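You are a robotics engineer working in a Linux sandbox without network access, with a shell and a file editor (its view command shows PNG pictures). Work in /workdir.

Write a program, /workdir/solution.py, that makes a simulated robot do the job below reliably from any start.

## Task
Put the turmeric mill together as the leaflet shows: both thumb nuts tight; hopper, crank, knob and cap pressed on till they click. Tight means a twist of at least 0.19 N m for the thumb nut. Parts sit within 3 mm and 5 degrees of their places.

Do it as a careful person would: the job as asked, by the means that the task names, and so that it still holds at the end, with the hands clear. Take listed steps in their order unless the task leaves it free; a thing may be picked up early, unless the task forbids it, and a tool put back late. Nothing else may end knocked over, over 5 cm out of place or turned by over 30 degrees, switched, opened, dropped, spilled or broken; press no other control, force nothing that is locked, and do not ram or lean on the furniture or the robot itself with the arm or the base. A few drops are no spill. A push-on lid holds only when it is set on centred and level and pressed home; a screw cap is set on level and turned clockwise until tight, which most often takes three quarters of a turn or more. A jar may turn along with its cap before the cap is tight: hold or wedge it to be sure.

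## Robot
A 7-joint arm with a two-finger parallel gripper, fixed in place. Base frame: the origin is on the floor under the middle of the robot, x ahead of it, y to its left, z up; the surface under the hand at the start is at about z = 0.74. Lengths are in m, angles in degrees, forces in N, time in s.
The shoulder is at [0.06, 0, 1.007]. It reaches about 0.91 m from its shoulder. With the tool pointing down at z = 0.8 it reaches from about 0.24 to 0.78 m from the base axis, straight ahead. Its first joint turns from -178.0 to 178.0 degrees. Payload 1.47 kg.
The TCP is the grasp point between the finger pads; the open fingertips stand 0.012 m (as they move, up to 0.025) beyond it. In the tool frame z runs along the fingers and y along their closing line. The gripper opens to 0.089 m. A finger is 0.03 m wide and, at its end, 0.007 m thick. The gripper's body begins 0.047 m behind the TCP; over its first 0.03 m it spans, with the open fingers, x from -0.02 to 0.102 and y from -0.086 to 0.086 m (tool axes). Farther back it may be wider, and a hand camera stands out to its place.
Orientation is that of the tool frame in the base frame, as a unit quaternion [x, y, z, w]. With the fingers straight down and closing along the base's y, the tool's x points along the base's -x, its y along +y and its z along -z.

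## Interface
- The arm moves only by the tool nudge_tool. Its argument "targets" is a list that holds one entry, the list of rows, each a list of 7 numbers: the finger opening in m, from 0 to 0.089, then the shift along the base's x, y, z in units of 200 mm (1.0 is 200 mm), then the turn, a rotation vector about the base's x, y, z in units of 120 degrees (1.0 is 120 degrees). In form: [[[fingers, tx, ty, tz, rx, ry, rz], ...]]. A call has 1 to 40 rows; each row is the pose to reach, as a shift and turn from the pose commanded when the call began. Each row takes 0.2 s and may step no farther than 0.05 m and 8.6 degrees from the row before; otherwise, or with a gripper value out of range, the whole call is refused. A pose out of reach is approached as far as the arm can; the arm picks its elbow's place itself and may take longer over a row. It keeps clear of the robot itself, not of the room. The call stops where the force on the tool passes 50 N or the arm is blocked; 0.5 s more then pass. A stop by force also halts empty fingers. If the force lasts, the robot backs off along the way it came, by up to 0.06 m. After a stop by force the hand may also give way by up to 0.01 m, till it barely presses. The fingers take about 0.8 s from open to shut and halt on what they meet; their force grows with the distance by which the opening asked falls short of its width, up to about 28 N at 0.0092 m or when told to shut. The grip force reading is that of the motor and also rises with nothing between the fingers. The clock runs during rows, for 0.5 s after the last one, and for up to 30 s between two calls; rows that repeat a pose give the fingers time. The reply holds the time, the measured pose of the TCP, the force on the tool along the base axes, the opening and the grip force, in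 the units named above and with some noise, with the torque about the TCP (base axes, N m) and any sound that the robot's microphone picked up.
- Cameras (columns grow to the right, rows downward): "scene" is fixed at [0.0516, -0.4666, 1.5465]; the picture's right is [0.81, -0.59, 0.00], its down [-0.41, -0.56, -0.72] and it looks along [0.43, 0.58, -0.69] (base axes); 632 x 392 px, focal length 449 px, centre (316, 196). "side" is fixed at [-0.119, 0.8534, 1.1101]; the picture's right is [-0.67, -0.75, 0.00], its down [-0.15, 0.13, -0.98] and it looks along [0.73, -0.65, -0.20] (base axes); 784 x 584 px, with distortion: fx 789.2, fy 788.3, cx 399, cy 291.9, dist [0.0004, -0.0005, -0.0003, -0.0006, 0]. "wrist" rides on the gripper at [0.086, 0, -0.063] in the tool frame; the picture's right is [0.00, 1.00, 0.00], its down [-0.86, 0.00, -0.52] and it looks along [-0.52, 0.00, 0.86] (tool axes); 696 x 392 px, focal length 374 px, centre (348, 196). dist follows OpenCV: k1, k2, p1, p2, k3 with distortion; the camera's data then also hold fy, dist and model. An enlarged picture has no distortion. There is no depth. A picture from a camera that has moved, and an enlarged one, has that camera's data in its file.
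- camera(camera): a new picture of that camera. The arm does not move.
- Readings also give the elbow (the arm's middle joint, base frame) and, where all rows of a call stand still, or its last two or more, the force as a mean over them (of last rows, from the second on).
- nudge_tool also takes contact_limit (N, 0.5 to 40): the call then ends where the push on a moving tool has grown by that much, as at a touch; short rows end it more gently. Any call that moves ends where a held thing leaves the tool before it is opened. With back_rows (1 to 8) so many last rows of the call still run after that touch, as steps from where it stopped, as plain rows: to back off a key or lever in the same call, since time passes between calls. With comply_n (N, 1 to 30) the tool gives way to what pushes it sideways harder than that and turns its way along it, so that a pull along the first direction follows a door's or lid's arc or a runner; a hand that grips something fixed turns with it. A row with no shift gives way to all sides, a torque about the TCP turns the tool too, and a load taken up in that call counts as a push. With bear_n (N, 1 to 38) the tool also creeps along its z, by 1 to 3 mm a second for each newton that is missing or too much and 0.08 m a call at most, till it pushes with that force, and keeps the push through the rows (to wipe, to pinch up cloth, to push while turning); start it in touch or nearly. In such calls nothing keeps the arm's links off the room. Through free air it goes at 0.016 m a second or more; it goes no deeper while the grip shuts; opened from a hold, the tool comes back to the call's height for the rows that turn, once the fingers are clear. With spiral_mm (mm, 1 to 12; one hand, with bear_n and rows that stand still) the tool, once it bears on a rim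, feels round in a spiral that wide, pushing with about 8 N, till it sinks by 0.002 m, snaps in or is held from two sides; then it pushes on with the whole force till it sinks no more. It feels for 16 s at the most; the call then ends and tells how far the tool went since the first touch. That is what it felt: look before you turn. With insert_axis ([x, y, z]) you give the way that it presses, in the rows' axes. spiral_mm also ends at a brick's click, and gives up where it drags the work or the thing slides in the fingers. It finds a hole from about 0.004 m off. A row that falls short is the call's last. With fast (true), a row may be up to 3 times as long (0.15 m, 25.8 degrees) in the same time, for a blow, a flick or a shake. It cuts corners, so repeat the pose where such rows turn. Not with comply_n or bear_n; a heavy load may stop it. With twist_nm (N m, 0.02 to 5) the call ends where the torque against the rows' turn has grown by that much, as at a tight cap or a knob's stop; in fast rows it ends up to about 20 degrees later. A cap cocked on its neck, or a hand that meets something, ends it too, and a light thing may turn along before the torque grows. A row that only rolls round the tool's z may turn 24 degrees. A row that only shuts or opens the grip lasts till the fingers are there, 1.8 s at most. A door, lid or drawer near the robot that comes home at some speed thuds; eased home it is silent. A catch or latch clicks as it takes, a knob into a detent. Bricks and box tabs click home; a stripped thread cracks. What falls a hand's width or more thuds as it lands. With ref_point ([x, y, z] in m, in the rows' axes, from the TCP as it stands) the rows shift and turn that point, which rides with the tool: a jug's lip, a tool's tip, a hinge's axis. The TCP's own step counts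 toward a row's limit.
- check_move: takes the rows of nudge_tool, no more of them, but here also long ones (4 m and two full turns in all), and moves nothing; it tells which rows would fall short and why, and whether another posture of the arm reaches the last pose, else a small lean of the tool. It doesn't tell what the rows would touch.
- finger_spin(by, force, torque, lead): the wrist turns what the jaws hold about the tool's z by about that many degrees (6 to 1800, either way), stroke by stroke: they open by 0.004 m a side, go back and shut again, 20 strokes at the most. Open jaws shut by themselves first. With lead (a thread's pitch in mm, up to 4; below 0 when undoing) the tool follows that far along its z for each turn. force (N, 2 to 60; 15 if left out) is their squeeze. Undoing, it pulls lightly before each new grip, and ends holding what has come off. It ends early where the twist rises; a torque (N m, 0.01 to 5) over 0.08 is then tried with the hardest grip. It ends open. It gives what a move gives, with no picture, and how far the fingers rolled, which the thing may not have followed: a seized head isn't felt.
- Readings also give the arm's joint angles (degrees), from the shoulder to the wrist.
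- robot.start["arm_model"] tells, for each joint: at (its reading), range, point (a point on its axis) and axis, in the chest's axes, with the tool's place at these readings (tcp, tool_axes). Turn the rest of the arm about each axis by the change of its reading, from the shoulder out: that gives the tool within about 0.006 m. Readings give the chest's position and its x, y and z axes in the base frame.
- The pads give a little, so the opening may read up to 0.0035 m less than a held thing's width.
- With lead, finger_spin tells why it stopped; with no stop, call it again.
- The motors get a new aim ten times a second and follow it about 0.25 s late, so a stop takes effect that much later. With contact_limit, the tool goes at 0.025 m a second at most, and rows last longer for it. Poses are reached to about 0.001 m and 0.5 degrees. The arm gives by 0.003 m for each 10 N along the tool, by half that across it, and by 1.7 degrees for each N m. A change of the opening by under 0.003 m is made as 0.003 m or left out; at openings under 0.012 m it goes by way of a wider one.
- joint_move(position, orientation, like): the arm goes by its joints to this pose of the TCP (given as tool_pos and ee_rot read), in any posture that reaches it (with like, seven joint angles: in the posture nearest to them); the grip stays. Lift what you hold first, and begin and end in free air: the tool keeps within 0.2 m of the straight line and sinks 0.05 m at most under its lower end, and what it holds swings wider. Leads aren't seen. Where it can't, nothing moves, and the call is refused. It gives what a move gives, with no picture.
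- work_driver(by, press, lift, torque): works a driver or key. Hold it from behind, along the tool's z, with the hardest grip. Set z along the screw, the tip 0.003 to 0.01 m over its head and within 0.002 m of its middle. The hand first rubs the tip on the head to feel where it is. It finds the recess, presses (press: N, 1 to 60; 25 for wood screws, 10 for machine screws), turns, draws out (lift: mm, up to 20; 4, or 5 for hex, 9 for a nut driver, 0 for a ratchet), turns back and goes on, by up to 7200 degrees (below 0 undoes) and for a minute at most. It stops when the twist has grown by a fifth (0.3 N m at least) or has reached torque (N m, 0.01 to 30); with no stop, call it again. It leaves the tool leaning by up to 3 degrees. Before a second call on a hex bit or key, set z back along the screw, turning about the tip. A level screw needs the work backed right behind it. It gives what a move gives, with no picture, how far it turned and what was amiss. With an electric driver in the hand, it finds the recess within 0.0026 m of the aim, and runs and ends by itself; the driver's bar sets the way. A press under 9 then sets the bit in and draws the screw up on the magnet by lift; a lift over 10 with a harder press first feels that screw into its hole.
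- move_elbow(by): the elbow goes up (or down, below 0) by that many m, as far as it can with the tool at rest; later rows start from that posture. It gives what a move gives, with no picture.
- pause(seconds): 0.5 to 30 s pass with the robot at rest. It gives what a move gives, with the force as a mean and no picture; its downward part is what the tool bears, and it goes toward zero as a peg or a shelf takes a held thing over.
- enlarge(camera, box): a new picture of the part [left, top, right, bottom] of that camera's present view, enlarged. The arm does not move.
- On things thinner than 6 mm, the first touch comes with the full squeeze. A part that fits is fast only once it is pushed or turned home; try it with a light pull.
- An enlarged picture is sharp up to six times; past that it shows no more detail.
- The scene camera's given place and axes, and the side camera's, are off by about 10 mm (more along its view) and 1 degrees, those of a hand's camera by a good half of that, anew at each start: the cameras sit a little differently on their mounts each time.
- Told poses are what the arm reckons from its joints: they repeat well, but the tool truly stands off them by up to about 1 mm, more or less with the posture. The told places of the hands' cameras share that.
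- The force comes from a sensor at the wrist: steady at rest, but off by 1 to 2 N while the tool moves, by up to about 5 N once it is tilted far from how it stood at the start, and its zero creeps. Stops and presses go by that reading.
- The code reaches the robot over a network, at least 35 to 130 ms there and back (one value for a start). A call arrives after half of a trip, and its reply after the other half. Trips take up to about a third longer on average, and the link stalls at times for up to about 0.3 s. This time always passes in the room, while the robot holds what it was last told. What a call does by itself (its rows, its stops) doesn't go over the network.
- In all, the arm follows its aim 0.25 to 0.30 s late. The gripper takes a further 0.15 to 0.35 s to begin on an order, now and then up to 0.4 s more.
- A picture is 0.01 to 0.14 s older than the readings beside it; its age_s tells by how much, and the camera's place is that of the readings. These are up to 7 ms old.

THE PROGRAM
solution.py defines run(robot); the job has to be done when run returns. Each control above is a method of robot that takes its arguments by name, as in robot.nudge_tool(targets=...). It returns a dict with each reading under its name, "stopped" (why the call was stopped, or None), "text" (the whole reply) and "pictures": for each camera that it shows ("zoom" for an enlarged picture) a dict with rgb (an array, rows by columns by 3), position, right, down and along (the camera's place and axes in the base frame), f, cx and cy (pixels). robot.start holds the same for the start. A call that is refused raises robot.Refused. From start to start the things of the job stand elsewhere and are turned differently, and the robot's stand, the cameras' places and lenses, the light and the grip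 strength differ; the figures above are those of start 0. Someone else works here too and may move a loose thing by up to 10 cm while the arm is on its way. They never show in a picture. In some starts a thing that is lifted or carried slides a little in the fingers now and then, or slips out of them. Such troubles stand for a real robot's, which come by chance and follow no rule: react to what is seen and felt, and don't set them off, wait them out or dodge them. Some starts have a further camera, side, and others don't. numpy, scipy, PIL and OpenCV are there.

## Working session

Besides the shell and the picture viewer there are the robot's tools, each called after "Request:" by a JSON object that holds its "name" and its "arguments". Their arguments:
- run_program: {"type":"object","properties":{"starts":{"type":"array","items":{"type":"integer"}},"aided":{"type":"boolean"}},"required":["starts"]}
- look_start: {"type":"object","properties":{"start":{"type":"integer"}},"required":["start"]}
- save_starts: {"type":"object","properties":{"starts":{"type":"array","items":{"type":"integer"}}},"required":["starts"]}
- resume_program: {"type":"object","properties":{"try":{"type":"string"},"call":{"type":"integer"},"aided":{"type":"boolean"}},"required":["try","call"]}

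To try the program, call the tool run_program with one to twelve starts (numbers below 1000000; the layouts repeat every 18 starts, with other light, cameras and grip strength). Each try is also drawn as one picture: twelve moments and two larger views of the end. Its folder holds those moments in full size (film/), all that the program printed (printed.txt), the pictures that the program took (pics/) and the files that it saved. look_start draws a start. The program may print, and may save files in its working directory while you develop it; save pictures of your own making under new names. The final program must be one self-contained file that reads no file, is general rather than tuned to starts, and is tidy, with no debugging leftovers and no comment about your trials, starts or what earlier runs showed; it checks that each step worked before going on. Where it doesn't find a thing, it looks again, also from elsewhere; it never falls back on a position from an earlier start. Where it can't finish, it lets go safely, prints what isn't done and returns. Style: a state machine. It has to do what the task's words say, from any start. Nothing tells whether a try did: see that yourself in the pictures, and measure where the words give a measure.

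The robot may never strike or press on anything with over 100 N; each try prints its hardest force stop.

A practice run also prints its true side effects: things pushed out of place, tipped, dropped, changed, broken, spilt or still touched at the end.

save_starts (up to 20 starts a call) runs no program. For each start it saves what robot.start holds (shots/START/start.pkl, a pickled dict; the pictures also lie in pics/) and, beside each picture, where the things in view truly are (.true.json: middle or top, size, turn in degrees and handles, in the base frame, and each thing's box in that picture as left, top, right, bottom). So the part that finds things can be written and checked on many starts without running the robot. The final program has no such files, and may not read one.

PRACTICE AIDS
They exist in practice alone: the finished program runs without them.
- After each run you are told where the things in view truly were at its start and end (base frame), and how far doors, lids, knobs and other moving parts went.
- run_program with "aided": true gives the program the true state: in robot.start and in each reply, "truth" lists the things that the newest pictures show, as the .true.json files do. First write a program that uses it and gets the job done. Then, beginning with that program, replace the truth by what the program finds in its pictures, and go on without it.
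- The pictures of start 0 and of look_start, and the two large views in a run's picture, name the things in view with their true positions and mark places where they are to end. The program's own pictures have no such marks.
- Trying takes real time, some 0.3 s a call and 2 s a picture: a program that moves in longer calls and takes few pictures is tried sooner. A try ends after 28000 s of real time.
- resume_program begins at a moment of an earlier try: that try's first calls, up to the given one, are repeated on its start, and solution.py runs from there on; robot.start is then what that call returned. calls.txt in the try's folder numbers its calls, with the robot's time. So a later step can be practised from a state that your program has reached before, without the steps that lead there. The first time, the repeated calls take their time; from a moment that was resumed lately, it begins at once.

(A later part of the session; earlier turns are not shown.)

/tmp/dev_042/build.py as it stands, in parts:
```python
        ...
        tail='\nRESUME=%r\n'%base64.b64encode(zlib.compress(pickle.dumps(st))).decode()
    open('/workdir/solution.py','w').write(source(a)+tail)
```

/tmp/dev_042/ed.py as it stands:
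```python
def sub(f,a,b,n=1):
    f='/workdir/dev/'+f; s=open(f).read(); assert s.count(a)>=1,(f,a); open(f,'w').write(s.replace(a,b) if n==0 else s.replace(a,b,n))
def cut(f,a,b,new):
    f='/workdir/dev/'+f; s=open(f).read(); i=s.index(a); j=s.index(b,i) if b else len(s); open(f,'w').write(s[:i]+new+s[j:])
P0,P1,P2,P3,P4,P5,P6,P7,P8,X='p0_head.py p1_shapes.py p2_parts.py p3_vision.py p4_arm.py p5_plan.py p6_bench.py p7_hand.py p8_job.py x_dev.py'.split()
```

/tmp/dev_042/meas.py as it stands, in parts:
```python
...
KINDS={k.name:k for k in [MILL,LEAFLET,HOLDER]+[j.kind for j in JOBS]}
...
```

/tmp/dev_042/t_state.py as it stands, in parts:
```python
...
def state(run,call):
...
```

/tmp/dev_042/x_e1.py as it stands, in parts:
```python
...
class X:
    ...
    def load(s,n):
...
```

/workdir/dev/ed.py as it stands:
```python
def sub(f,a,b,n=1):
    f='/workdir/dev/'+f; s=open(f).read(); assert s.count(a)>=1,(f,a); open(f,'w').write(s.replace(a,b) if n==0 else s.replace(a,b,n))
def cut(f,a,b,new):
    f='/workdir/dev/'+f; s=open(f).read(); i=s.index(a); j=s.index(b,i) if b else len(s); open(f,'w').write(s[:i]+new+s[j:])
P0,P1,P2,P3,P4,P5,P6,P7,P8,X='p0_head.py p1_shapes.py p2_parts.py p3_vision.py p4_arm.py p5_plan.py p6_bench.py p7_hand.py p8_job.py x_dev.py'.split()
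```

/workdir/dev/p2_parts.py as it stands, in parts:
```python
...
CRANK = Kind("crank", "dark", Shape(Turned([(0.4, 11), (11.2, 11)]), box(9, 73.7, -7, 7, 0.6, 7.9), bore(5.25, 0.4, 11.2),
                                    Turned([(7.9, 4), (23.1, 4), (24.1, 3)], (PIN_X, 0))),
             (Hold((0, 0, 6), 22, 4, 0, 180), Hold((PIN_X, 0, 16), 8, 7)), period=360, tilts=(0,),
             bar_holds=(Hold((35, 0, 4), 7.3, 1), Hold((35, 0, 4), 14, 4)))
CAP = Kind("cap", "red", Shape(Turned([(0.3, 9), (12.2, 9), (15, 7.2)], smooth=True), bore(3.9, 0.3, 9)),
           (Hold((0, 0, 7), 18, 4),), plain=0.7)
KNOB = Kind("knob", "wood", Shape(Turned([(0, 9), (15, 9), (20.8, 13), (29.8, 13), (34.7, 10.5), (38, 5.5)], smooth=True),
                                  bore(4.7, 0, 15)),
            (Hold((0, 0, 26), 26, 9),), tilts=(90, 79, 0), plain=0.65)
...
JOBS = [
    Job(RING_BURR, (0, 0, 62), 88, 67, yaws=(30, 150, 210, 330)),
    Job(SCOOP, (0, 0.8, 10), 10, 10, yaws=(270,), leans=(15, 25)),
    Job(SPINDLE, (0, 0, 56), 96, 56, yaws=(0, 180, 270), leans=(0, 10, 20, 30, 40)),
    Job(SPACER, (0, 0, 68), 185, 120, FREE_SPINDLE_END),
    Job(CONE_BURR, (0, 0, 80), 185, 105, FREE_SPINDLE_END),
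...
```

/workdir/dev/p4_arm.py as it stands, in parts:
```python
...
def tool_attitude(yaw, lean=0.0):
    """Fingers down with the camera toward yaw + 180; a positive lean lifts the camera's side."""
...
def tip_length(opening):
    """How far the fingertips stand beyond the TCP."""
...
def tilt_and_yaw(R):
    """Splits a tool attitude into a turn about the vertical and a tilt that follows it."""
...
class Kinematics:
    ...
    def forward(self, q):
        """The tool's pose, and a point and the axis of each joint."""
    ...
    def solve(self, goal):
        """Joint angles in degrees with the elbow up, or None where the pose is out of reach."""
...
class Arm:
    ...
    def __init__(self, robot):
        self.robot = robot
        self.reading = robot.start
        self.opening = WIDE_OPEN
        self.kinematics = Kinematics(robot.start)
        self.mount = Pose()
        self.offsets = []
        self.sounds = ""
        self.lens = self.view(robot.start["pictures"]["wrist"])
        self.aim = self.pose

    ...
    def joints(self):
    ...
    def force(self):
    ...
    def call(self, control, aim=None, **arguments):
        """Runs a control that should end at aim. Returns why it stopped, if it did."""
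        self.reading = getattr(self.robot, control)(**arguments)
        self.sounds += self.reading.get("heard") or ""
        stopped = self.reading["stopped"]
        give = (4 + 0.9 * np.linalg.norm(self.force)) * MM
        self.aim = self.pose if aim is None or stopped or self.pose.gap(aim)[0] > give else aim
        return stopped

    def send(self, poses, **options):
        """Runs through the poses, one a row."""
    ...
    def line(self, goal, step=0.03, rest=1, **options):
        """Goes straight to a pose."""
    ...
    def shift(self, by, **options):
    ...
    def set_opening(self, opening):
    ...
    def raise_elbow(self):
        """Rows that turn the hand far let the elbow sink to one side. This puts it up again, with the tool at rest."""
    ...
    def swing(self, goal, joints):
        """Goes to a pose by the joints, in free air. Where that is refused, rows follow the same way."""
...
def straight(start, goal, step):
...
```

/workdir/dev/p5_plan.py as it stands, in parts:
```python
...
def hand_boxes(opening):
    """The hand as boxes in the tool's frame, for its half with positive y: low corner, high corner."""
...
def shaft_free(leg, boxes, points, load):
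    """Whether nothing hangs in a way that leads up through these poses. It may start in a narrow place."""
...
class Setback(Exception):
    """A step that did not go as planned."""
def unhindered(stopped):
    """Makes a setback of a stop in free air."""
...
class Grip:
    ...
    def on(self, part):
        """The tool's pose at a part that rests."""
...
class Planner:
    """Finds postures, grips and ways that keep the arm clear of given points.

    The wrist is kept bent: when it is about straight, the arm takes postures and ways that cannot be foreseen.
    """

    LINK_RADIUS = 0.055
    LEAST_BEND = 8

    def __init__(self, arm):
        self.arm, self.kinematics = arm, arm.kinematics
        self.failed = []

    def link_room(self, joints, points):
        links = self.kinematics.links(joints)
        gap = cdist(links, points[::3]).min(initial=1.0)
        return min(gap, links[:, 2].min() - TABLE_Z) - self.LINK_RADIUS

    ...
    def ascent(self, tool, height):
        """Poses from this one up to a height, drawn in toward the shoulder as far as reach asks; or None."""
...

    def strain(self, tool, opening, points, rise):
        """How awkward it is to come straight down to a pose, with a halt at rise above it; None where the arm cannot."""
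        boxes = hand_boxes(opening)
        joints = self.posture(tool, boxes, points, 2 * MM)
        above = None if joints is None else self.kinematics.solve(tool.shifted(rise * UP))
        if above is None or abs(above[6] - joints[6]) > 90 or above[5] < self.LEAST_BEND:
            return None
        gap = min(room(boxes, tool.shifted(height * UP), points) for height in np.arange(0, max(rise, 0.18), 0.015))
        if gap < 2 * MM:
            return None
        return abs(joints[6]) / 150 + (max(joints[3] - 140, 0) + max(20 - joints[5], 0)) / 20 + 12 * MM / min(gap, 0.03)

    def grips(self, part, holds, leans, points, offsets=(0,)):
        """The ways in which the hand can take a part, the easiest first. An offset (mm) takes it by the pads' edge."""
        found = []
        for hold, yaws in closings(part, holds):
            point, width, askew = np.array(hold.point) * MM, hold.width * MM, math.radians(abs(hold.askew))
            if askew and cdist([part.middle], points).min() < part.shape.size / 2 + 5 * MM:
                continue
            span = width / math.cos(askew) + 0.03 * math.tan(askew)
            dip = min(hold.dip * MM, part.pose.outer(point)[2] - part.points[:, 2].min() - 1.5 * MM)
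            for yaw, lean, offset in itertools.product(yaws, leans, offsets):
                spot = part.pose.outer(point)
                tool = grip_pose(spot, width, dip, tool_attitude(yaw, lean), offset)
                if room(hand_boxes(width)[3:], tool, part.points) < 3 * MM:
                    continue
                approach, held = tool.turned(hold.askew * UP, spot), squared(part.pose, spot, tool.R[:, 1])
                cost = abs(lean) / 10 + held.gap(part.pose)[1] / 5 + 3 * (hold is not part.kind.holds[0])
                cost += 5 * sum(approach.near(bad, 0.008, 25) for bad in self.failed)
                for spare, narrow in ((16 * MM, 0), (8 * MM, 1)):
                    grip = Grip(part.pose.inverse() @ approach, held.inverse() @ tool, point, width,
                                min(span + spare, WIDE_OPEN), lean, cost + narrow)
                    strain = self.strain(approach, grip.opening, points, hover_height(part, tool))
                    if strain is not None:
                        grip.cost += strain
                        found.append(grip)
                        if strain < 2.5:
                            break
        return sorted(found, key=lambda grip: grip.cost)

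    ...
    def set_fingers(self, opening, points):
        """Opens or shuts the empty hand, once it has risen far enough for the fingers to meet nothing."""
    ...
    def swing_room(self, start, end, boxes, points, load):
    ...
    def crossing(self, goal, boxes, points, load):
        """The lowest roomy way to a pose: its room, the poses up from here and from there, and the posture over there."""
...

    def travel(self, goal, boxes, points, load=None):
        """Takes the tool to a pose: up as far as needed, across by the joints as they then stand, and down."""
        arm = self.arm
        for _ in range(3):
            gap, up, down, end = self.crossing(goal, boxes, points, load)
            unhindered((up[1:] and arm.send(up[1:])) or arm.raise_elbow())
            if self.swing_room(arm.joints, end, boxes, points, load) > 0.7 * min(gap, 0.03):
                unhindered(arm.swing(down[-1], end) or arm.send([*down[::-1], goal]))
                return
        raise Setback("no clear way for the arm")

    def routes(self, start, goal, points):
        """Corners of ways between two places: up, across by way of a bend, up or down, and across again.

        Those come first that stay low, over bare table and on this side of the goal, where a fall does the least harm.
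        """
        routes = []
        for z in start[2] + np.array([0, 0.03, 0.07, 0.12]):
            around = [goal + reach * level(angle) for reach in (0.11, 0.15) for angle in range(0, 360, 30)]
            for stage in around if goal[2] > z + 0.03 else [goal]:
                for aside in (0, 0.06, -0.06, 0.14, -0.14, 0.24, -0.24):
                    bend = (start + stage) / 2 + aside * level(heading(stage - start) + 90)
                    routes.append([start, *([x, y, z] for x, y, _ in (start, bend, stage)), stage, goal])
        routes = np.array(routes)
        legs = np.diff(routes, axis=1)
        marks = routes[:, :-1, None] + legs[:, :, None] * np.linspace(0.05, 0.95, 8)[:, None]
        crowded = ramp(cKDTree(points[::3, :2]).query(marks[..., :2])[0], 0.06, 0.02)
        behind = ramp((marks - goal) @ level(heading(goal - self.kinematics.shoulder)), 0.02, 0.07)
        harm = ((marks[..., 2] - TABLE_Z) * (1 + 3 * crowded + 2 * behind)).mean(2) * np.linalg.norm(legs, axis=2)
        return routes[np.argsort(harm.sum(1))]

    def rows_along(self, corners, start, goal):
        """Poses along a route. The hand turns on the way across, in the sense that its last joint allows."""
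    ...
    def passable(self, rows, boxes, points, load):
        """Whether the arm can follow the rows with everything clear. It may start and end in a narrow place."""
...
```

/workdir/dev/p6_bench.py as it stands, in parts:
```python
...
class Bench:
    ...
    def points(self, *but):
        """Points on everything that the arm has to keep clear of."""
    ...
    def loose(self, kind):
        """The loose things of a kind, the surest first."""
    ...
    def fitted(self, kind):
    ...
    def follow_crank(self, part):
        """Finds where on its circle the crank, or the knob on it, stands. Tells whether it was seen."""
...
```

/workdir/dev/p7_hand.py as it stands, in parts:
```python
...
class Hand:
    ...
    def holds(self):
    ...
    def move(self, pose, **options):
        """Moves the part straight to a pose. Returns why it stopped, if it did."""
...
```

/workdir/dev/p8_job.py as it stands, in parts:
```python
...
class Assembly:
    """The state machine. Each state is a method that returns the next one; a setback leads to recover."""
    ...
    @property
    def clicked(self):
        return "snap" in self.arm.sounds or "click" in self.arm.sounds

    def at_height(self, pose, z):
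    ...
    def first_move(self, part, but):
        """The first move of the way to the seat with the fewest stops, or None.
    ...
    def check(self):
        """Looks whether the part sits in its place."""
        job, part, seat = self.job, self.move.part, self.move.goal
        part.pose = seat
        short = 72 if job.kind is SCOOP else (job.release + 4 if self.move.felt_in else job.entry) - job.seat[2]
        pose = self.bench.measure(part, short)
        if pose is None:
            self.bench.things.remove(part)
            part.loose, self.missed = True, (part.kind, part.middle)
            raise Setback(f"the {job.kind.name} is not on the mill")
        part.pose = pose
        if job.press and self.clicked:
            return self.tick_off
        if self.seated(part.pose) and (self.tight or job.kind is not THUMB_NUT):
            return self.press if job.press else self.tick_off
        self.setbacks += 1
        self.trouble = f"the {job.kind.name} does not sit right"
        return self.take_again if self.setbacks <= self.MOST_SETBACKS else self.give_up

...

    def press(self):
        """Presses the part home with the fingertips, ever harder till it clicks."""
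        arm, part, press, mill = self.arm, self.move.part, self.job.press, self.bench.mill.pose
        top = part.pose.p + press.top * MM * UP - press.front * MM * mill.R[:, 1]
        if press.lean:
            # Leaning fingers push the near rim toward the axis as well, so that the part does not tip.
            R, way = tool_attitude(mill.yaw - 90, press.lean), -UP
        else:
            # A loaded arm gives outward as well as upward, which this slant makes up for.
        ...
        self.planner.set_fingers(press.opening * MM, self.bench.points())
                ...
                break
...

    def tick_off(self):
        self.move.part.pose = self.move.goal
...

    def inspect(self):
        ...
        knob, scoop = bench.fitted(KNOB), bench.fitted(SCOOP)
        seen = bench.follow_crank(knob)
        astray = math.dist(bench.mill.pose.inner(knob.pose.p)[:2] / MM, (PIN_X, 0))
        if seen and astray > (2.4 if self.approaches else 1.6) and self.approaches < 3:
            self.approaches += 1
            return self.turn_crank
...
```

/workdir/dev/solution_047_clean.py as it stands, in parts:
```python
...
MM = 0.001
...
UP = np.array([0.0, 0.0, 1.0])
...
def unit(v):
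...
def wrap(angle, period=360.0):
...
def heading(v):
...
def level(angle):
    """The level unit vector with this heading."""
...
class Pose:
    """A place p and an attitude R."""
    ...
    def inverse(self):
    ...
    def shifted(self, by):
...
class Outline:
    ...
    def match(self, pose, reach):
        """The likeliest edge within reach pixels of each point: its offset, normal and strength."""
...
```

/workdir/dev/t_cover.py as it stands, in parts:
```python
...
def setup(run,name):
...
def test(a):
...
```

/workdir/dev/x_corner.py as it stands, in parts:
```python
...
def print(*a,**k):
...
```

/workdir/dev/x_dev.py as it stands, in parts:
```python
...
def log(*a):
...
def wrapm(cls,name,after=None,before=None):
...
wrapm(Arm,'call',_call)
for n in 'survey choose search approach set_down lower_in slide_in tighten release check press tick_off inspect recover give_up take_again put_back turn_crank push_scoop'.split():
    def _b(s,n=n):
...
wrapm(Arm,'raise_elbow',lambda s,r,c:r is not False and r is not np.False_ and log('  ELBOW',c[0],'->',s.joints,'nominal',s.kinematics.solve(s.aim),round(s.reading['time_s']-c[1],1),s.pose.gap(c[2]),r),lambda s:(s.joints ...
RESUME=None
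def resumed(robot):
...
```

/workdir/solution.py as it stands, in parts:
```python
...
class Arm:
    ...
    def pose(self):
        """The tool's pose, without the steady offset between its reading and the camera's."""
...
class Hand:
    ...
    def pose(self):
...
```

```bash
cd /workdir && cat > dev/t_bend.py <<'E'
exec(open('/workdir/dev/t_state.py').read())
import re,os
np.set_printoptions(suppress=True,precision=2,linewidth=200)
out=[]
for d in sorted(glob.glob('/workdir/runs/071_*')+glob.glob('/workdir/runs/064_*')):
    run=os.path.basename(d); n=0
    for l in open(d+'/log.txt'):
        m=re.match(r'== pick (.*) #(\d+).*tilt (\d+) lean (\S+) cost \S+ (.*)',l)
        if not m or 'seat' in m[5] or float(m[4])==0: continue
        n+=1
        if n>5: break
        s=state(run,int(m[2])); b=s.bench; a=s.arm; pl=s.planner
        if not b.loose(KINDS[m[1]]): continue
        part=b.loose(KINDS[m[1]])[0]; t=time.time(); mv=s.first_move(part,[part]); t=time.time()-t
        if not mv or mv.to_seat: out.append((99,run,m[1],'NONE' if not mv else 'seat')); continue
        start=mv.grip.on(part); start=pl.ascent(start,start.p[2]+.05); start=start[-1] if start else mv.grip.on(part).shifted(.03*UP)
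        a.aim=start; a.reading=dict(a.reading); a.reading['joint angles']=a.kinematics.solve(start)
        if a.reading['joint angles'] is None: continue
        goal=mv.goal.shifted(.015*UP)@mv.grip.tool; P=b.points(part); boxes=hand_boxes(mv.grip.width); low=None
        for k,c in enumerate(pl.routes(a.aim.p,goal.p,P)[:400]):
            rows=pl.rows_along(c,a.aim,goal)
            if pl.passable(rows,boxes,P,(part.shape,mv.grip.tool.inverse())): J=np.array([a.kinematics.solve(r) for r in rows]); low=J[:,5].min(); break
        up=[a.kinematics.solve(goal.shifted(z*UP)) for z in (0,.06,.12,.18)]
        out.append((low if low is not None else -1,run[4:],m[1],'L%d'%mv.grip.lean,'j6 %d'%a.joints[5],'end',[None if q is None else int(q[5]) for q in up],'k',k,'%.1fs'%t))
out.sort(key=lambda r:r[0]); print(len(out),np.percentile([r[0] for r in out],[10,25,50]))
for r in out[:12]+[r for r in out if r[0]==99]: print(round(r[0]),*r[1:])
E
timeout 550 python3 dev/t_bend.py
```

```text
59 [ 5.42 12.92 20.77]
-1 start85 thumb nut L10 j6 62 end [44, 51, 59, 68] k 27 2.5s
-1 start90 thumb nut L20 j6 87 end [68, 74, 82, 91] k 27 1.5s
-1 start103 thumb nut L10 j6 62 end [44, 51, 59, 68] k 27 2.7s
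-1 start99 thumb nut L20 j6 89 end [76, 83, 91, 101] k 27 1.5s
5 start93 crank L40 j6 20 end [10, 9, 10, 15] k 3 0.4s
5 start83 knob L-35 j6 86 end [40, 31, 23, 18] k 3 2.2s
5 start93 knob L-35 j6 86 end [39, 28, 18, 10] k 6 3.0s
6 start96 thumb nut L40 j6 24 end [17, 17, 19, 24] k 0 0.4s
10 start90 cap L-35 j6 90 end [38, 30, 22, 16] k 0 1.4s
10 start97 cap L30 j6 39 end [9, 13, 20, 28] k 0 0.6s
11 start88 knob L55 j6 24 end [102, 112, None, None] k 0 2.7s
12 start89 knob L-35 j6 87 end [43, 37, 33, 32] k 0 1.0s
```

```bash
cd /workdir && cat > /tmp/e.py <<'E'
exec(open('/workdir/dev/ed.py').read())
sub(P5,"        return abs(joints[6]) / 150 + (max(joints[3] - 140, 0) + max(20 - joints[5], 0)) / 20 + 12 * MM / min(gap, 0.03)",
"""        bend = min(joints[5], above[5])
        return abs(joints[6]) / 150 + max(joints[3] - 140, 0) / 20 + max(45 - bend, 0) / 9 + 12 * MM / min(gap, 0.03)""")
E
python3 /tmp/e.py; timeout 550 python3 dev/t_bend.py
```

```text
59 [ 5.23 13.02 25.44]
-1 start85 thumb nut L10 j6 62 end [44, 51, 59, 68] k 27 2.4s
-1 start90 hopper L20 j6 54 end [35, 42, 50, 58] k 27 2.9s
-1 start90 thumb nut L20 j6 87 end [68, 74, 82, 91] k 27 1.6s
-1 start103 thumb nut L10 j6 62 end [44, 51, 59, 68] k 27 2.4s
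-1 start99 thumb nut L20 j6 89 end [76, 83, 91, 101] k 27 1.9s
5 start93 crank L40 j6 31 end [34, 36, 40, 45] k 3 0.5s
5 start94 bridge L40 j6 34 end [101, 107, 116, None] k 0 0.5s
6 start104 knob L-35 j6 71 end [39, 36, 35, 35] k 5 2.1s
6 start86 knob L-35 j6 71 end [39, 36, 35, 35] k 5 2.1s
7 start94 knob L-35 j6 85 end [43, 40, 39, 40] k 1 4.5s
11 start88 knob L55 j6 24 end [102, 112, None, None] k 0 3.0s
12 start93 knob L-35 j6 86 end [49, 47, 48, 51] k 0 14.3s
```

```bash
cd /workdir && cmp solution.py dev/solution_047_clean.py && grep -n "bend" dev/p5_plan.py | cut -c1-150; cat dev/t_cover.py; cat dev/par.sh; cat dev/t_cover3.py | head -30
```

```text
198:        bend = min(joints[5], above[5])
199:        return abs(joints[6]) / 150 + max(joints[3] - 140, 0) / 20 + max(45 - bend, 0) / 9 + 12 * MM / min(gap, 0.03)
323:        """Corners of ways between two places: up, across by way of a bend, up or down, and across again.
332:                    bend = (start + stage) / 2 + aside * level(heading(stage - start) + 90)
333:                    routes.append([start, *([x, y, z] for x, y, _ in (start, bend, stage)), stage, goal])
367:        before, bend = self.arm.joints, min(self.arm.joints[5], self.LEAST_BEND) - 3
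370:            if joints is None or abs(joints[6] - before[6]) > 90 or joints[5] < bend or self.link_room(joints, points) < 0.01:
exec(open('/workdir/dev/t_state.py').read())
import re,multiprocessing as mp
np.set_printoptions(suppress=True,precision=3,linewidth=200)
def setup(run,name):
    n=int(re.search(r'== pick %s #(\d+)'%name,open(f'/workdir/runs/{run}/log.txt').read()).group(1))
    s=state(run,n); b=s.bench
    part=b.loose(KINDS[name])[0]
    b.things=[t for t in b.things if not t.loose or t.kind is HOLDER]+[part]
    return s,part
KINDS={k.name:k for k in [MILL,LEAFLET,HOLDER]+[j.kind for j in JOBS]}
def test(a):
    x,y,tilt,yaw=a; b=S.bench
    R=turn([0,0,yaw])@turn([0,tilt,0]); PART.pose=resting(PART.shape,R,np.array([x,y,b.table_z]))
    others=[t for t in b.things if t is not PART]
    for t in others:
        if t.kind is LEAFLET:
            q=upright(t.pose.p,t.pose.yaw).inner(PART.points)
            if (np.abs(q[:,0])<.213).any() and (q[:,1]>-.001).any() and (q[:,1]<.25).any(): return '='
        elif overlap(t,PART) or cdist(t.points[::2],PART.points).min()<2*MM: return '#'
    t0=time.time()
    m=S.first_move(PART,[PART])
    return ('s' if m.to_seat else '.') if m else 'd' if S.planner.push(PART,b.points(PART)) else 'X'
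if __name__=='__main__':
    run,name,tilt=sys.argv[1],sys.argv[2],float(sys.argv[3])
    S,PART=setup(run,name); m=S.bench.mill.pose.p
    xs=m[0]+np.arange(0.18,-0.101,-0.015); ys=m[1]+np.arange(0.18,-0.121,-0.02)
    rng=np.random.default_rng(0)
    jobs=[(x,y,tilt,rng.uniform(0,360)) for x in xs for y in ys]
    t=time.time()
    with mp.Pool() as p: r=p.map(test,jobs,chunksize=2)
    print(run,name,tilt,m,'X',r.count('X'),'t',round(time.time()-t))
    for i,x in enumerate(xs): print('%.2f'%x,''.join(r[i*len(ys):(i+1)*len(ys)]))
#!/bin/bash
# par.sh script args... : splits args over 2 processes
s=$1; shift; a=(); b=(); i=0; for x in "$@"; do if ((i++%2)); then b+=($x); else a+=($x); fi; done
export OMP_NUM_THREADS=1 OPENBLAS_NUM_THREADS=1
python3 $s ${a[@]} > /tmp/p1.txt 2>&1 & python3 $s ${b[@]} > /tmp/p2.txt 2>&1; wait; cat /tmp/p1.txt /tmp/p2.txt
exec(open('/workdir/dev/t_cover.py').read().split("if __name__")[0])
def both(a):
    out=''
    for least in (8,-200):
        Planner.LEAST_BEND=least; out+=test(a)
        if out[0] not in 'Xd': break
    return out
if __name__=='__main__':
  for name,tilt in (('knob',90),('knob',180),('cap',180),('auger',90),('hopper',180),('scoop',180),('spindle',90),('bridge',0),('crank',0)):
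    S,PART=setup('064_start93',name); rng=np.random.default_rng(1)
    jobs=[(rng.uniform(.3,.62),rng.uniform(-.25,.25),tilt,rng.uniform(0,360)) for _ in range(60)]; t=time.time()
    with mp.Pool(2) as p: r=p.map(both,jobs,chunksize=2)
    print(name,tilt,dict(Counter(r)),[(round(j[0],2),round(j[1],2),round(j[3]),x) for j,x in zip(jobs,r) if x[0] in 'Xd' and x[1] in 's.'][:6],round(time.time()-t),flush=True)
```

```bash
cd /workdir && cat > /tmp/e.py <<'E'
exec(open('/workdir/dev/ed.py').read())
sub(P5,"    LEAST_BEND = 8\n","    LEAST_BEND = 8\n    HIGH_Z = 1.1\n")
cut(P5,"    def travel(self","    def routes(self",'''    def rebend(self, boxes, points, load):
        """Rows may leave the wrist straight, or bent the other way. The swing that mends this is made high over all."""
        arm, shoulder = self.arm, self.kinematics.shoulder
        outward = heading(arm.aim.p - shoulder)
        rest = Pose([*(shoulder + 0.4 * level(outward))[:2], self.HIGH_Z], tool_attitude(outward - 180))
        for away in (0, 0.04, 0.08, 0.12):
            over = arm.aim.shifted(max(self.HIGH_Z - arm.aim.p[2], 0) * UP + away * level(outward))
            rows = straight(arm.aim, over, 0.025)
            if all(self.kinematics.reaches(pose) for pose in rows) and shaft_free([arm.aim, over], boxes, points, load):
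                return unhindered(arm.send(rows) or arm.swing(rest, self.kinematics.solve(rest)))

    def travel(self, goal, boxes, points, load=None):
        """Takes the tool to a pose: up as far as needed, across by the joints as they then stand, and down."""
        arm = self.arm
        for last in (False, False, True):
            gap, up, down, end = self.crossing(goal, boxes, points, load)
            unhindered((up[1:] and arm.send(up[1:])) or arm.raise_elbow())
            if arm.joints[5] < self.LEAST_BEND - 3 and not last:
                self.rebend(boxes, points, load)
            elif self.swing_room(arm.joints, end, boxes, points, load) > 0.7 * min(gap, 0.03):
                return unhindered(arm.swing(down[-1], end) or arm.send([*down[::-1], goal]))
        raise Setback("no clear way for the arm")

''')
E
python3 /tmp/e.py; cat > /tmp/t.py <<'E'
exec(open('/workdir/dev/t_state.py').read())
np.set_printoptions(suppress=True,precision=2,linewidth=200)
s=state('071_start104',419); K=s.arm.kinematics; pl=s.planner
for q in ([52.6,22.8,-40.6,124.9,84.5,-24.3,-43.3],[56.1,27.7,-45.4,131.2,64.6,-22.7,-19],[43.7,25.9,-34.7,148.5,38.8,-38.4,6.4],[10.8,18.7,-46.1,131.6,-92.7,5.8,121.5],[-67,34,22,122,-77,-23,31],[-48.1,22.6,27.1,125.5,17,6.9,-41.7]):
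    T=K.forward(np.radians(q))[0]; up=pl.ascent(T,1.1)
    print(T.p,'ascent',None if up is None else up[-1].p,[None if (j:=K.solve(T.shifted((z-T.p[2])*UP))) is None else int(j[5]) for z in np.arange(.85,1.11,.03)],[round(np.linalg.norm(T.shifted((z-T.p[2])*UP).p-.247*T.axis-K.shoulder),2) for z in (.85,.95,1.1)])
print(np.degrees(K.low),np.degrees(K.high))
E
python3 /tmp/t.py
```

```text
[ 0.63 -0.05  0.95] ascent [ 0.63 -0.05  1.1 ] [27, 25, 23, 22, 21, 21, 22, 23, 25] [np.float64(0.4), np.float64(0.41), np.float64(0.46)]
[ 0.63 -0.05  0.92] ascent [ 0.63 -0.05  1.1 ] [27, 25, 23, 22, 21, 21, 22, 23, 25] [np.float64(0.4), np.float64(0.41), np.float64(0.46)]
[ 0.57 -0.07  0.86] ascent [ 0.57 -0.07  1.1 ] [28, 25, 22, 20, 18, 18, 18, 19, 22] [np.float64(0.33), np.float64(0.34), np.float64(0.41)]
[ 0.5  -0.28  0.83] ascent [ 0.5  -0.28  1.1 ] [17, 17, 18, 20, 23, 26, 30, 34, 38] [np.float64(0.39), np.float64(0.41), np.float64(0.48)]
[ 0.57 -0.27  0.83] ascent [ 0.57 -0.27  1.1 ] [20, 20, 20, 21, 22, 24, 26, 29, 33] [np.float64(0.43), np.float64(0.44), np.float64(0.5)]
[ 0.61 -0.21  0.84] ascent [ 0.61 -0.21  1.1 ] [13, 16, 20, 24, 28, 32, 37, 41, 46] [np.float64(0.48), np.float64(0.5), np.float64(0.56)]
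[-175. -116. -175.   -3. -175.  -95. -175.] [175. 118. 175. 181. 175. 178. 175.]
```

```bash
cd /workdir && cat > /tmp/e.py <<'E'
exec(open('/workdir/dev/ed.py').read())
cut(P5,"    def rebend(self","    def travel(self",'''    def rebend(self, boxes, points, load):
        """Rows may leave the wrist straight, or bent the other way. The swing that mends this is made high over all."""
        arm, shoulder = self.arm, self.kinematics.shoulder
        outward = heading(arm.aim.p - shoulder)
        rest = Pose([*(shoulder + 0.4 * level(outward))[:2], self.HIGH_Z], tool_attitude(outward - 180))
        up = self.ascent(arm.aim, self.HIGH_Z)
        if up and shaft_free(up, boxes, points, load):
            unhindered(arm.send(up) or arm.swing(rest, self.kinematics.solve(rest)))

''')
sub(P5,"""            if arm.joints[5] < self.LEAST_BEND - 3 and not last:
                self.rebend(boxes, points, load)
            elif self.swing_room(arm.joints, end, boxes, points, load) > 0.7 * min(gap, 0.03):
                return unhindered(arm.swing(down[-1], end) or arm.send([*down[::-1], goal]))
""","""            if arm.joints[5] < self.LEAST_BEND - 3 and not last:
                self.rebend(boxes, points, load)
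            elif self.swing_room(arm.joints, end, boxes, points, load) > 0.7 * min(gap, 0.03):
                unhindered(arm.swing(down[-1], end) or arm.send([*down[::-1], goal]))
                return
""")
sub(X,"RESUME=None","wrapm(Planner,'rebend',lambda s,r,c,*a:log('  REBEND',c,'->',s.arm.joints,s.arm.pose.p),lambda s,*a:s.arm.joints)\nRESUME=None")
E
python3 /tmp/e.py; grep -n "#43[0-9]\|^43[0-9]" runs/071_start104/calls.txt | cut -c1-100 | head; python3 dev/build.py dev/x_dev.py --resume runs/071_start104 419
# old strain for this test, so that the wrist flips again
python3 - <<'E'
s=open('/workdir/solution.py').read(); assert "max(45 - bend, 0) / 9" in s
open('/workdir/solution.py','w').write(s.replace("max(45 - bend, 0) / 9","max(20 - joints[5], 0) / 20"))
E
```

```text
430:430 966.9 s enlarge
431:431 968.9 s nudge_tool
432:432 970.3 s nudge_tool
433:433 971.7 s nudge_tool
434:434 973.2 s nudge_tool
435:435 975.7 s move_elbow
436:436 977.1 s nudge_tool
437:437 978.3 s move_elbow
438:438 980.4 s joint_move
439:439 981.6 s nudge_tool
state of call 419 todo 1
```

Request:
{"name": "resume_program", "arguments": {"try": "071_start104", "call": 419}}

```text
start 104: the program ran to its end; ended at 1045 s after 68 calls; force stops 0; side effects: none; picture: runs/073_start104/film.png
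truly, at the start (base frame, m): catch scoop middle [0.49, 0.404, 0.757], turned -176.0 degrees; six-sided ring burr middle [0.451, 0.249, 0.757], turned -149.0 degrees; mill spindle middle [0.681, 0.439, 0.808], turned -84.0 degrees; brass spacer middle [0.595, 0.41, 0.746], turned 53.0 degrees; cone burr middle [0.715, 0.28, 0.753], turned 13.0 degrees; feed auger middle [0.53, 0.299, 0.75], turned 3.0 degrees; bearing bridge middle [0.721, -0.313, 0.745], turned 51.0 degrees; flanged bush middle [0.532, 0.073, 0.749], turned 12.0 degrees; fineness ring middle [0.464, -0.004, 0.745], turned 31.0 degrees; brass hopper middle [0.531, -0.161, 0.762], turned -52.0 degrees; thumb nut middle [0.723, 0.09, 0.747], turned -20.0 degrees; thumb nut middle [0.41, 0.099, 0.747], turned -69.0 degrees; mill crank middle [0.757, -0.031, 0.752], turned 84.0 degrees; crank knob middle [0.665, -0.038, 0.753], turned 91.0 degrees; red spindle cap middle [0.462, -0.282, 0.747], turned 153.0 degrees
truly, at the end (base frame, m): catch scoop middle [0.598, 0.125, 0.767], turned -90.0 degrees; six-sided ring burr middle [0.618, 0.125, 0.819], turned -151.0 degrees; mill spindle middle [0.618, 0.125, 0.861], turned -23.0 degrees; brass spacer middle [0.618, 0.125, 0.814], turned 112.0 degrees; cone burr middle [0.618, 0.125, 0.833], turned 72.0 degrees; feed auger middle [0.618, 0.125, 0.857], turned 70.0 degrees; bearing bridge middle [0.618, 0.126, 0.879], turned 90.0 degrees; flanged bush middle [0.618, 0.125, 0.884], turned 20.0 degrees; fineness ring middle [0.618, 0.125, 0.898], turned 120.0 degrees; brass hopper middle [0.618, 0.125, 0.842], turned 52.0 degrees; thumb nut middle [0.618, 0.175, 0.891], turned 71.0 degrees; thumb nut middle [0.618, 0.075, 0.891], turned -12.0 degrees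; mill crank middle [0.618, 0.093, 0.916], turned -90.0 degrees; crank knob middle [0.618, 0.059, 0.932], turned -120.0 degrees; red spindle cap middle [0.618, 0.125, 0.924], turned -87.0 degrees
The mill is put together.
```

```bash
cd /workdir && cp dev/solution_047_clean.py solution.py; cut -c1-200 runs/073_start104/log.txt | head -14; grep -l "pop" runs/0[3-7]*/log.txt; grep -h "heard" runs/0[4-7]*/log.txt | sed "s/.*'heard': '\([^']*\)'.*/\1/" | sort | uniq -c
```

```text
== pick knob #420 t 944.0 [0.664, -0.019, 0.753] tilt 90 lean -35 cost 4.25 [ 0.65 -0.06  0.74]
  found [ 0.03  0.01 -0.12] [-0.  -0.  -0.2] 0.9 s001
   #427 nudge_ 5 t 958.0 [161.1  47.   13.5] F [-0.5  0.4 -0.3] w 41.6  
  set_down knob #429 t 961.0
  route 4 25 z 74 cpu 0.16
  inhand [-0.06 -0.04 -0.12] [-0.  1. -0.] 0.9  [188.2  28.6  15. ] s002
   #432 nudge_ 2 t 968.8 [187.8  29.1   0.6] F [1.6 1.  0.4] w 26.0 stopped in row 5: the force on the tool changed by as much a 
  ELBOW [ 72.4  41.6 -83.1 137.  -36.4 -15.9  80.1] -> [ 60.3  29.3 -50.7 131.8  61.9 -19.4 -15.1] nominal [  -2.71    8.27    0.    127.63 -106.47   22.86  124.59] 2.4 (np.float64(0.00065574385243014
  REBEND [ 60.3  29.3 -50.7 131.8  61.9 -19.4 -15.1] -> [ -5.  -14.6  -0.1 110.3  -0.2  84.4   0. ] [ 0.46 -0.04  1.1 ]
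  again: real [ -5.  -14.6  -0.1 110.3  -0.2  84.4   0. ] nominal [ -5.19 -14.86   0.   110.54   0.    84.32   0.  ] end [ 0.74 16.35  0.   87.7  15.45 76.32 86.7 ] gap 31.95 31.95 z 1.1
  REPLAN 2
  follow crank True [  0.04  -0.18 164.  ] 0.25 s003
== pick knob #441 t 985.1 [0.647, -0.062, 0.74] tilt 0 lean 0 cost 0.44 seat
  found [ 0.   -0.04  0.03] [0. 0. 0.] 0.86 s004
runs/060_start78/log.txt
runs/071_start104/log.txt
      1 pop
      1 pop, pop
    197 snap
     21 thud
      1 thud, thud
```

```bash
cd /workdir && cat > /tmp/e.py <<'E'
exec(open('/workdir/dev/ed.py').read())
sub(P4,'''        self.sounds = ""
        self.lens''','''        self.sounds, self.pops = "", 0
        self.lens''')
sub(P4,'''        self.sounds += self.reading.get("heard") or ""
''','''        heard = self.reading.get("heard") or ""
        self.sounds, self.pops = self.sounds + heard, self.pops + heard.count("pop")
''')
sub(P8,'''    def clicked(self):
        return "snap" in self.arm.sounds or "click" in self.arm.sounds
''','''    def clicks(self):
        return self.arm.sounds.count("snap") + self.arm.sounds.count("click")
''')
sub(P8,"if job.press and self.clicked:","if job.press and self.clicks:")
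cut(P8,"    def press(self):","    def tick_off(self)",'''    def bear_on(self, part, press, clicks):
        """Presses on a part with the fingertips, ever harder till so many clicks are heard. Tells if it bore them."""
        arm, mill = self.arm, self.bench.mill.pose
        top = part.pose.p + press.top * MM * UP - press.front * MM * mill.R[:, 1]
        if press.lean:
            # Leaning fingers push the near rim toward the axis as well, so that the part does not tip.
            R, way = tool_attitude(mill.yaw - 90, press.lean), -UP
        else:
            # A loaded arm gives outward as well as upward, which this slant makes up for.
            yaw = min((mill.yaw, mill.yaw + 180), key=lambda yaw: abs(wrap(yaw - tilt_and_yaw(arm.aim.R)[1])))
            R, way = tool_attitude(yaw), 0.37 * unit((arm.kinematics.shoulder - top) * [1, 1, 0]) - UP
        self.planner.set_fingers(press.opening * MM, self.bench.points())
        tool = Pose(top - tip_length(arm.opening) * R[:, 2], R)
        self.planner.travel(tool.shifted(0.025 * UP), hand_boxes(arm.opening), self.bench.points())
        arm.line(tool.shifted(-MM * UP), step=0.004, contact_limit=3)
        touch = arm.aim
        for depth in range(6, 43, 3):
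            stopped = arm.line(touch.shifted(depth * MM * way), step=0.002)
            borne = depth < 9 or arm.force[2] > 3
            if stopped or self.clicks >= clicks or np.linalg.norm(arm.force) > self.HARDEST_PRESS or not borne:
                break
        arm.line(touch, step=0.006, rest=0)
        arm.line(tool.shifted(0.03 * UP))
        return borne

    def press(self):
        """Presses the part home."""
        self.move.felt_in = self.bear_on(self.move.part, self.job.press, 1)
        if not self.clicks:
            raise Setback(f"the {self.job.kind.name} did not click")
        return self.check

    def press_again(self):
        """Presses home what was heard to pop off. The cap takes the crank down with it."""
        pops, self.arm.pops, self.arm.sounds = self.arm.pops, 0, ""
        for job in JOBS:
            if job.kind in (CAP, KNOB) and self.clicks < pops:
                self.bear_on(self.bench.fitted(job.kind), job.press, pops)
        if self.clicks < pops:
            print("Not done: a part that popped off has not clicked home again.")
        return self.inspect

''')
sub(P8,'''        seen = bench.follow_crank(knob)
''','''        seen = bench.follow_crank(knob)
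        if seen and self.arm.pops:
            return self.press_again
''')
sub(X,"turn_crank push_scoop'","turn_crank push_scoop press_again'")
E
python3 /tmp/e.py; grep -n "clicked" dev/p*.py dev/x_*.py | head; cat > dev/x_pop.py <<'E'

_inspect=Assembly.inspect
def inspect(s):
    if not LAST.get('popped'):
        LAST['popped']=1; a=s.arm; b=s.bench; crank=b.fitted(CRANK)
        g=s.planner.grips(crank,CRANK.holds[:1],(0,),b.mill.points)[0]; T=g.on(crank)
        T=Pose(T.p,tool_attitude(b.mill.pose.yaw+180*(abs(wrap(tilt_and_yaw(T.R)[1]-b.mill.pose.yaw))>90)))
        s.planner.set_fingers(.034,b.points()); s.planner.travel(T.shifted(.05*UP),hand_boxes(.034),b.points()); a.line(T,step=.01,contact_limit=5); a.set_opening(0)
        for k in range(12):
            a.shift(.002*UP,step=.002)
            if a.pops: break
        log('PULLED',a.pops,k); a.set_opening(.034); a.shift(.05*UP)
    return _inspect(s)
Assembly.inspect=inspect
E
grep "inspect" runs/071_start103/log.txt | head -2; python3 - <<'E'
import pickle; S=pickle.load(open('/workdir/runs/071_start103/state.pkl','rb'))['states']; print(max(S))
E
```

```text
dev/p8_job.py:506:            print("Not done: a part that popped off has not clicked home again.")
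  inspect knob #535 t 1142.8
  inspect  #547 t 1160.2
535
```

```bash
cd /workdir && python3 dev/build.py dev/x_dev.py dev/x_pop.py --resume runs/071_start103 535
```

```text
state of call 535 todo 0
```

Request:
{"name": "resume_program", "arguments": {"try": "071_start103", "call": 535}}

```text
start 103: the program ran to its end; ended at 1203 s after 41 calls; force stops 0; side effects: none; picture: runs/074_start103/film.png
truly, at the start (base frame, m): catch scoop middle [0.585, 0.337, 0.757], turned -94.0 degrees; six-sided ring burr middle [0.437, 0.397, 0.757], turned 160.0 degrees; mill spindle middle [0.73, 0.274, 0.808], turned -85.0 degrees; brass spacer middle [0.652, 0.164, 0.746], turned -45.0 degrees; cone burr middle [0.699, 0.368, 0.753], turned 112.0 degrees; feed auger middle [0.565, 0.024, 0.75], turned 8.0 degrees; bearing bridge middle [0.634, -0.306, 0.745], turned 118.0 degrees; flanged bush middle [0.797, -0.015, 0.749], turned 155.0 degrees; fineness ring middle [0.847, -0.171, 0.745], turned -110.0 degrees; brass hopper middle [0.494, -0.098, 0.762], turned 15.0 degrees; thumb nut middle [0.784, 0.07, 0.747], turned 125.0 degrees; thumb nut middle [0.582, -0.099, 0.747], turned 48.0 degrees; mill crank middle [0.668, -0.127, 0.752], turned 78.0 degrees; crank knob middle [0.622, -0.426, 0.753], turned -10.0 degrees; red spindle cap middle [0.422, -0.218, 0.747], turned -74.0 degrees
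truly, at the end (base frame, m): catch scoop middle [0.648, 0.025, 0.767], turned -90.0 degrees; six-sided ring burr middle [0.668, 0.025, 0.819], turned 149.0 degrees; mill spindle middle [0.668, 0.025, 0.861], turned -10.0 degrees; brass spacer middle [0.668, 0.025, 0.814], turned 0.0 degrees; cone burr middle [0.668, 0.025, 0.833], turned 161.0 degrees; feed auger middle [0.668, 0.025, 0.857], turned 79.0 degrees; bearing bridge middle [0.668, 0.025, 0.879], turned -90.0 degrees; flanged bush middle [0.668, 0.025, 0.884], turned -90.0 degrees; fineness ring middle [0.668, 0.025, 0.898], turned 5.0 degrees; brass hopper middle [0.668, 0.025, 0.842], turned 119.0 degrees; thumb nut middle [0.668, -0.025, 0.891], turned -15.0 degrees; thumb nut middle [0.668, 0.075, 0.891], turned 130.0 degrees; mill crank middle [0.668, -0.008, 0.916], turned -90.0 degrees; crank knob middle [0.668, -0.042, 0.931], turned -129.0 degrees; red spindle cap middle [0.668, 0.024, 0.924], turned 46.0 degrees
The mill is put together.
```

```bash
cd /workdir && cp dev/solution_047_clean.py solution.py; cut -c1-150 runs/074_start103/log.txt | tail -45
```

```text
   #540 nudge_ 5 t 1153.3 [  0.9  -0.8 166.4] F [-0.1 -0.5 -0.3] w 33.8  
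PULLED 0 11
  inspect  #555 t 1172.5
  follow knob True [ 68.12  -3.9  172.  ] 27.0 s001
  turn_crank  #558 t 1174.8
   #563 nudge_ 5 t 1183.2 [ 68.4  -3.8 189.8] F [-0.4 -0.4 -0.8] w 42.2  
   #565 nudge_ 8 t 1187.1 [ 66.3  -0.2 172.9] F [-0.4 -2.7  0.8] w 25.5  
  inspect  #567 t 1190.2
  follow knob True [ 66.78   0.14 172.  ] 89.95 s002
  measure scoop 1 [ 0.06 -0.1   0.  ] [ 0.  -0.  -0.3] 0.76 s003
END t 1202.5 cpu 1.36 todo 0
```

```bash
cd /workdir && python3 dev/build.py dev/x_dev.py --resume runs/071_start104 443; cat >> solution.py <<'E'
_resumed=resumed
def resumed(robot):
    s=_resumed(robot); s.arm.pops=2; return s
E
```

```text
state of call 439 todo 1
```

Request:
{"name": "resume_program", "arguments": {"try": "071_start104", "call": 443}}

```text
start 104: the program ran to its end; ended at 1091 s after 82 calls; force stops 1, the hardest at 68 N; side effects: none; picture: runs/075_start104/film.png
truly, at the start (base frame, m): catch scoop middle [0.49, 0.404, 0.757], turned -176.0 degrees; six-sided ring burr middle [0.451, 0.249, 0.757], turned -149.0 degrees; mill spindle middle [0.681, 0.439, 0.808], turned -84.0 degrees; brass spacer middle [0.595, 0.41, 0.746], turned 53.0 degrees; cone burr middle [0.715, 0.28, 0.753], turned 13.0 degrees; feed auger middle [0.53, 0.299, 0.75], turned 3.0 degrees; bearing bridge middle [0.721, -0.313, 0.745], turned 51.0 degrees; flanged bush middle [0.532, 0.073, 0.749], turned 12.0 degrees; fineness ring middle [0.464, -0.004, 0.745], turned 31.0 degrees; brass hopper middle [0.531, -0.161, 0.762], turned -52.0 degrees; thumb nut middle [0.723, 0.09, 0.747], turned -20.0 degrees; thumb nut middle [0.41, 0.099, 0.747], turned -69.0 degrees; mill crank middle [0.757, -0.031, 0.752], turned 84.0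 degrees; crank knob middle [0.665, -0.038, 0.753], turned 91.0 degrees; red spindle cap middle [0.462, -0.282, 0.747], turned 153.0 degrees
truly, at the end (base frame, m): catch scoop middle [0.598, 0.125, 0.767], turned -90.0 degrees; six-sided ring burr middle [0.618, 0.125, 0.819], turned -151.0 degrees; cone burr middle [0.618, 0.125, 0.833], turned 72.0 degrees; feed auger middle [0.618, 0.125, 0.857], turned 70.0 degrees; bearing bridge middle [0.618, 0.126, 0.879], turned 90.0 degrees; flanged bush middle [0.618, 0.125, 0.884], turned 24.0 degrees; fineness ring middle [0.618, 0.125, 0.898], turned 123.0 degrees; brass hopper middle [0.618, 0.125, 0.842], turned 52.0 degrees; thumb nut middle [0.618, 0.175, 0.891], turned 71.0 degrees; thumb nut middle [0.618, 0.075, 0.891], turned -12.0 degrees; mill crank middle [0.618, 0.093, 0.916], turned -91.0 degrees; crank knob middle [0.617, 0.059, 0.932], turned -119.0 degrees; red spindle cap middle [0.618, 0.125, 0.923], turned -90.0 degrees
The mill is put together.
```

```bash
cd /workdir && cp dev/solution_047_clean.py solution.py; cut -c1-130 runs/075_start104/log.txt | tail -48
```

```text
  follow crank True [ -0.89  -0.41 164.  ] -1.15 s001
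== pick knob #447 t 988.0 [0.647, -0.062, 0.74] tilt 0 lean 0 cost 0.44 seat
  found [-0.    0.02  0.05] [0. 0. 0.] 0.88 s002
   #454 nudge_ 5 t 998.2 [186.6  28.1  17.6] F [-0.2  0.5  0.4] w 41.6  
  lower_in knob #456 t 1001.2
  route 3 29 z 153 cpu 0.16
  inhand [-0.34 -0.07  0.  ] [ 0.   0.1 -0. ] 0.93  [ 65.4  -2.  210.2] s003
  sight [ 66.74  -1.94 187.98] [0.72, 0.82] s004
   #462 nudge_ 6 t 1011.0 [ 66.4  -1.3 175.1] F [-0.3 -0.2  3.6] w 25.6  
  measure knob 1 [3.01 0.66 0.  ] [ 0.2 -0.  -0. ] 0.68 s005
  measure knob 2 [0.56 0.8  3.39] [0.1 0.  0. ] 0.88 s006
  press knob #471 t 1022.1
   #475 nudge_ 3 t 1028.9 [ 65.6  -0.9 213.1] F [-0.1  0.5  1. ] w 0.0 stopped in row 8: the force on the tool changed by as much 
   #476 nudge_ t 1030.5 [ 67.   -2.3 209.1] F [-0.3 -0.5  4.9] w 0.0  
   #477 nudge_ t 1031.7 [ 67.6  -2.8 208.2] F [ 0.  -1.5  6.7] w 0.0  
   #478 nudge_ t 1032.9 [ 68.   -3.4 207.3] F [ 0.3 -1.   9.1] w 0.0  
   #479 nudge_ t 1034.1 [ 68.3  -3.9 206.5] F [-0.3 -2.2 12.2] w 0.0  
   #480 nudge_ t 1035.3 [ 68.7  -4.2 205.5] F [ 0.1 -2.2 13.9] w 0.0  
   #481 nudge_ t 1036.5 [ 70.   -5.  204.4] F [ 0.9 -3.6 16.1] w 0.0  {'heard': 'snap'}
  measure knob 1 [-0.98 -0.26  0.  ] [-0.  -0.1 -0. ] 0.72 s007
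  inspect knob #486 t 1041.3
  follow knob True [ 64.18  -2.02 172.  ] 150.0 s008
  press_again  #489 t 1043.3
   #493 nudge_ 3 t 1049.4 [ -0.2   0.4 192.5] F [-0.3  0.7  1. ] w 0.0 stopped in row 8: the force on the tool changed by as much 
   #494 nudge_ t 1051.0 [  0.    0.  192.2] F [-0.3  1.   8.5] w 0.0  
   #495 nudge_ t 1052.2 [  0.   -0.3 191.9] F [-0.2  0.5 11.7] w 0.0  
   #496 nudge_ t 1053.5 [ -0.1  -0.2 191.8] F [-0.2  0.5 15.3] w 0.0  
   #497 nudge_ t 1054.7 [  0.1  -0.9 191.8] F [ 0.2  0.7 18.6] w 0.0  
   #498 nudge_ t 1055.9 [  0.   -1.  191.7] F [-0.1  0.7 22.4] w 0.0  
   #499 nudge_ t 1057.1 [  0.1  -1.2 191.7] F [ 0.3  1.  24.7] w 0.0  
   #500 nudge_ t 1058.3 [  0.2  -1.4 191.5] F [ 0.6  1.  28. ] w 0.0  
   #501 nudge_ t 1059.5 [  0.3  -1.6 191.4] F [ 1.3  1.4 31.7] w 0.0  
   #502 nudge_ t 1060.7 [ -0.1  -1.3 190.7] F [ 1.1  0.7 34.5] w 0.0  {'heard': 'snap, snap'}
  inspect  #504 t 1063.5
  follow knob True [ 65.    -2.47 172.  ] 150.0 s009
  turn_crank  #507 t 1065.7
   #512 nudge_ 5 t 1074.3 [ 65.1  -2.2 190.1] F [-0.5  0.6  0.6] w 42.4  
   #514 nudge_ 8 t 1077.9 [ 65.6  -0.5 171.8] F [-0.8  0.3  0.5] w 25.6  
  inspect  #516 t 1080.5
  follow knob True [ 66.76  -1.26 172.  ] 89.7 s010
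  measure scoop 1 [-0.17 -0.34  0.  ] [-0.  -0.   0.1] 0.77 s011
END t 1091.1 cpu 4.43 todo 0
```

```bash
cd /workdir && cat > dev/t_cover4.py <<'E'
exec(open('/workdir/dev/t_cover.py').read().split("if __name__")[0])
import inspect,textwrap
src=open('/workdir/dev/p5_plan.py').read(); i=src.index('    def strain'); j=src.index('    def grips')
new=Planner.strain; exec(textwrap.dedent(src[i:j]).replace("max(45 - bend, 0) / 9","max(20 - joints[5], 0) / 20")); old=strain
def both(a):
    out=''; t=time.time()
    for f in (new,old):
        Planner.strain=f; out+=test(a)
        if f is new: t=time.time()-t
        if out[0] not in 'Xd': break
    return out,t
if __name__=='__main__':
  for name,tilt in (('knob',90),('knob',180),('cap',180),('auger',90),('hopper',180),('scoop',180),('scoop',90),('spindle',90),('bridge',0),('crank',0)):
    S,PART=setup('064_start93',name); rng=np.random.default_rng(1)
    jobs=[(rng.uniform(.35,.88),rng.uniform(-.4,.4),tilt,rng.uniform(0,360)) for _ in range(40)]; t=time.time()
    with mp.Pool(2) as p: r,T=zip(*p.map(both,jobs,chunksize=2))
    print(name,tilt,dict(Counter(r)),[(round(j[0],2),round(j[1],2),round(j[3]),x) for j,x in zip(jobs,r) if x[0] in 'Xd' and x[1] in 's.'][:6],'max',round(max(T)),round(time.time()-t),flush=True)
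E
OMP_NUM_THREADS=1 OPENBLAS_NUM_THREADS=1 timeout 570 python3 dev/t_cover4.py
```

```text
knob 90 {'.': 34, '#': 2, '=': 4} [] max 13 79
knob 180 {'.': 34, '#': 2, '=': 4} [] max 27 178
cap 180 {'.': 34, '#': 2, '=': 4} [] max 29 165
auger 90 {'.': 34, '#': 2, '=': 4} [] max 15 92
```

```bash
cd /workdir && sed -i "s/(('knob',90),('knob',180),('cap',180),('auger',90),/(/; s/range(40)/range(20)/" dev/t_cover4.py && OMP_NUM_THREADS=1 OPENBLAS_NUM_THREADS=1 timeout 570 python3 dev/t_cover4.py
```

```text
hopper 180 {'.': 16, '#': 2, '=': 2} [] max 17 65
scoop 180 {'.': 15, '#': 2, '=': 3} [] max 2 11
scoop 90 {'.': 16, '#': 2, '=': 2} [] max 2 9
spindle 90 {'.': 9, '#': 2, 's': 6, '=': 3} [] max 3 11
bridge 0 {'s': 13, '.': 2, '#': 2, '=': 3} [] max 1 2
crank 0 {'s': 15, '.': 1, '#': 2, '=': 2} [] max 1 1
```

```bash
cd /workdir && mkdir -p dev/bak076 && cp dev/p*.py dev/x_dev.py dev/bak076/ && python3 dev/build.py dev/x_dev.py
```

```text
(no output)
```

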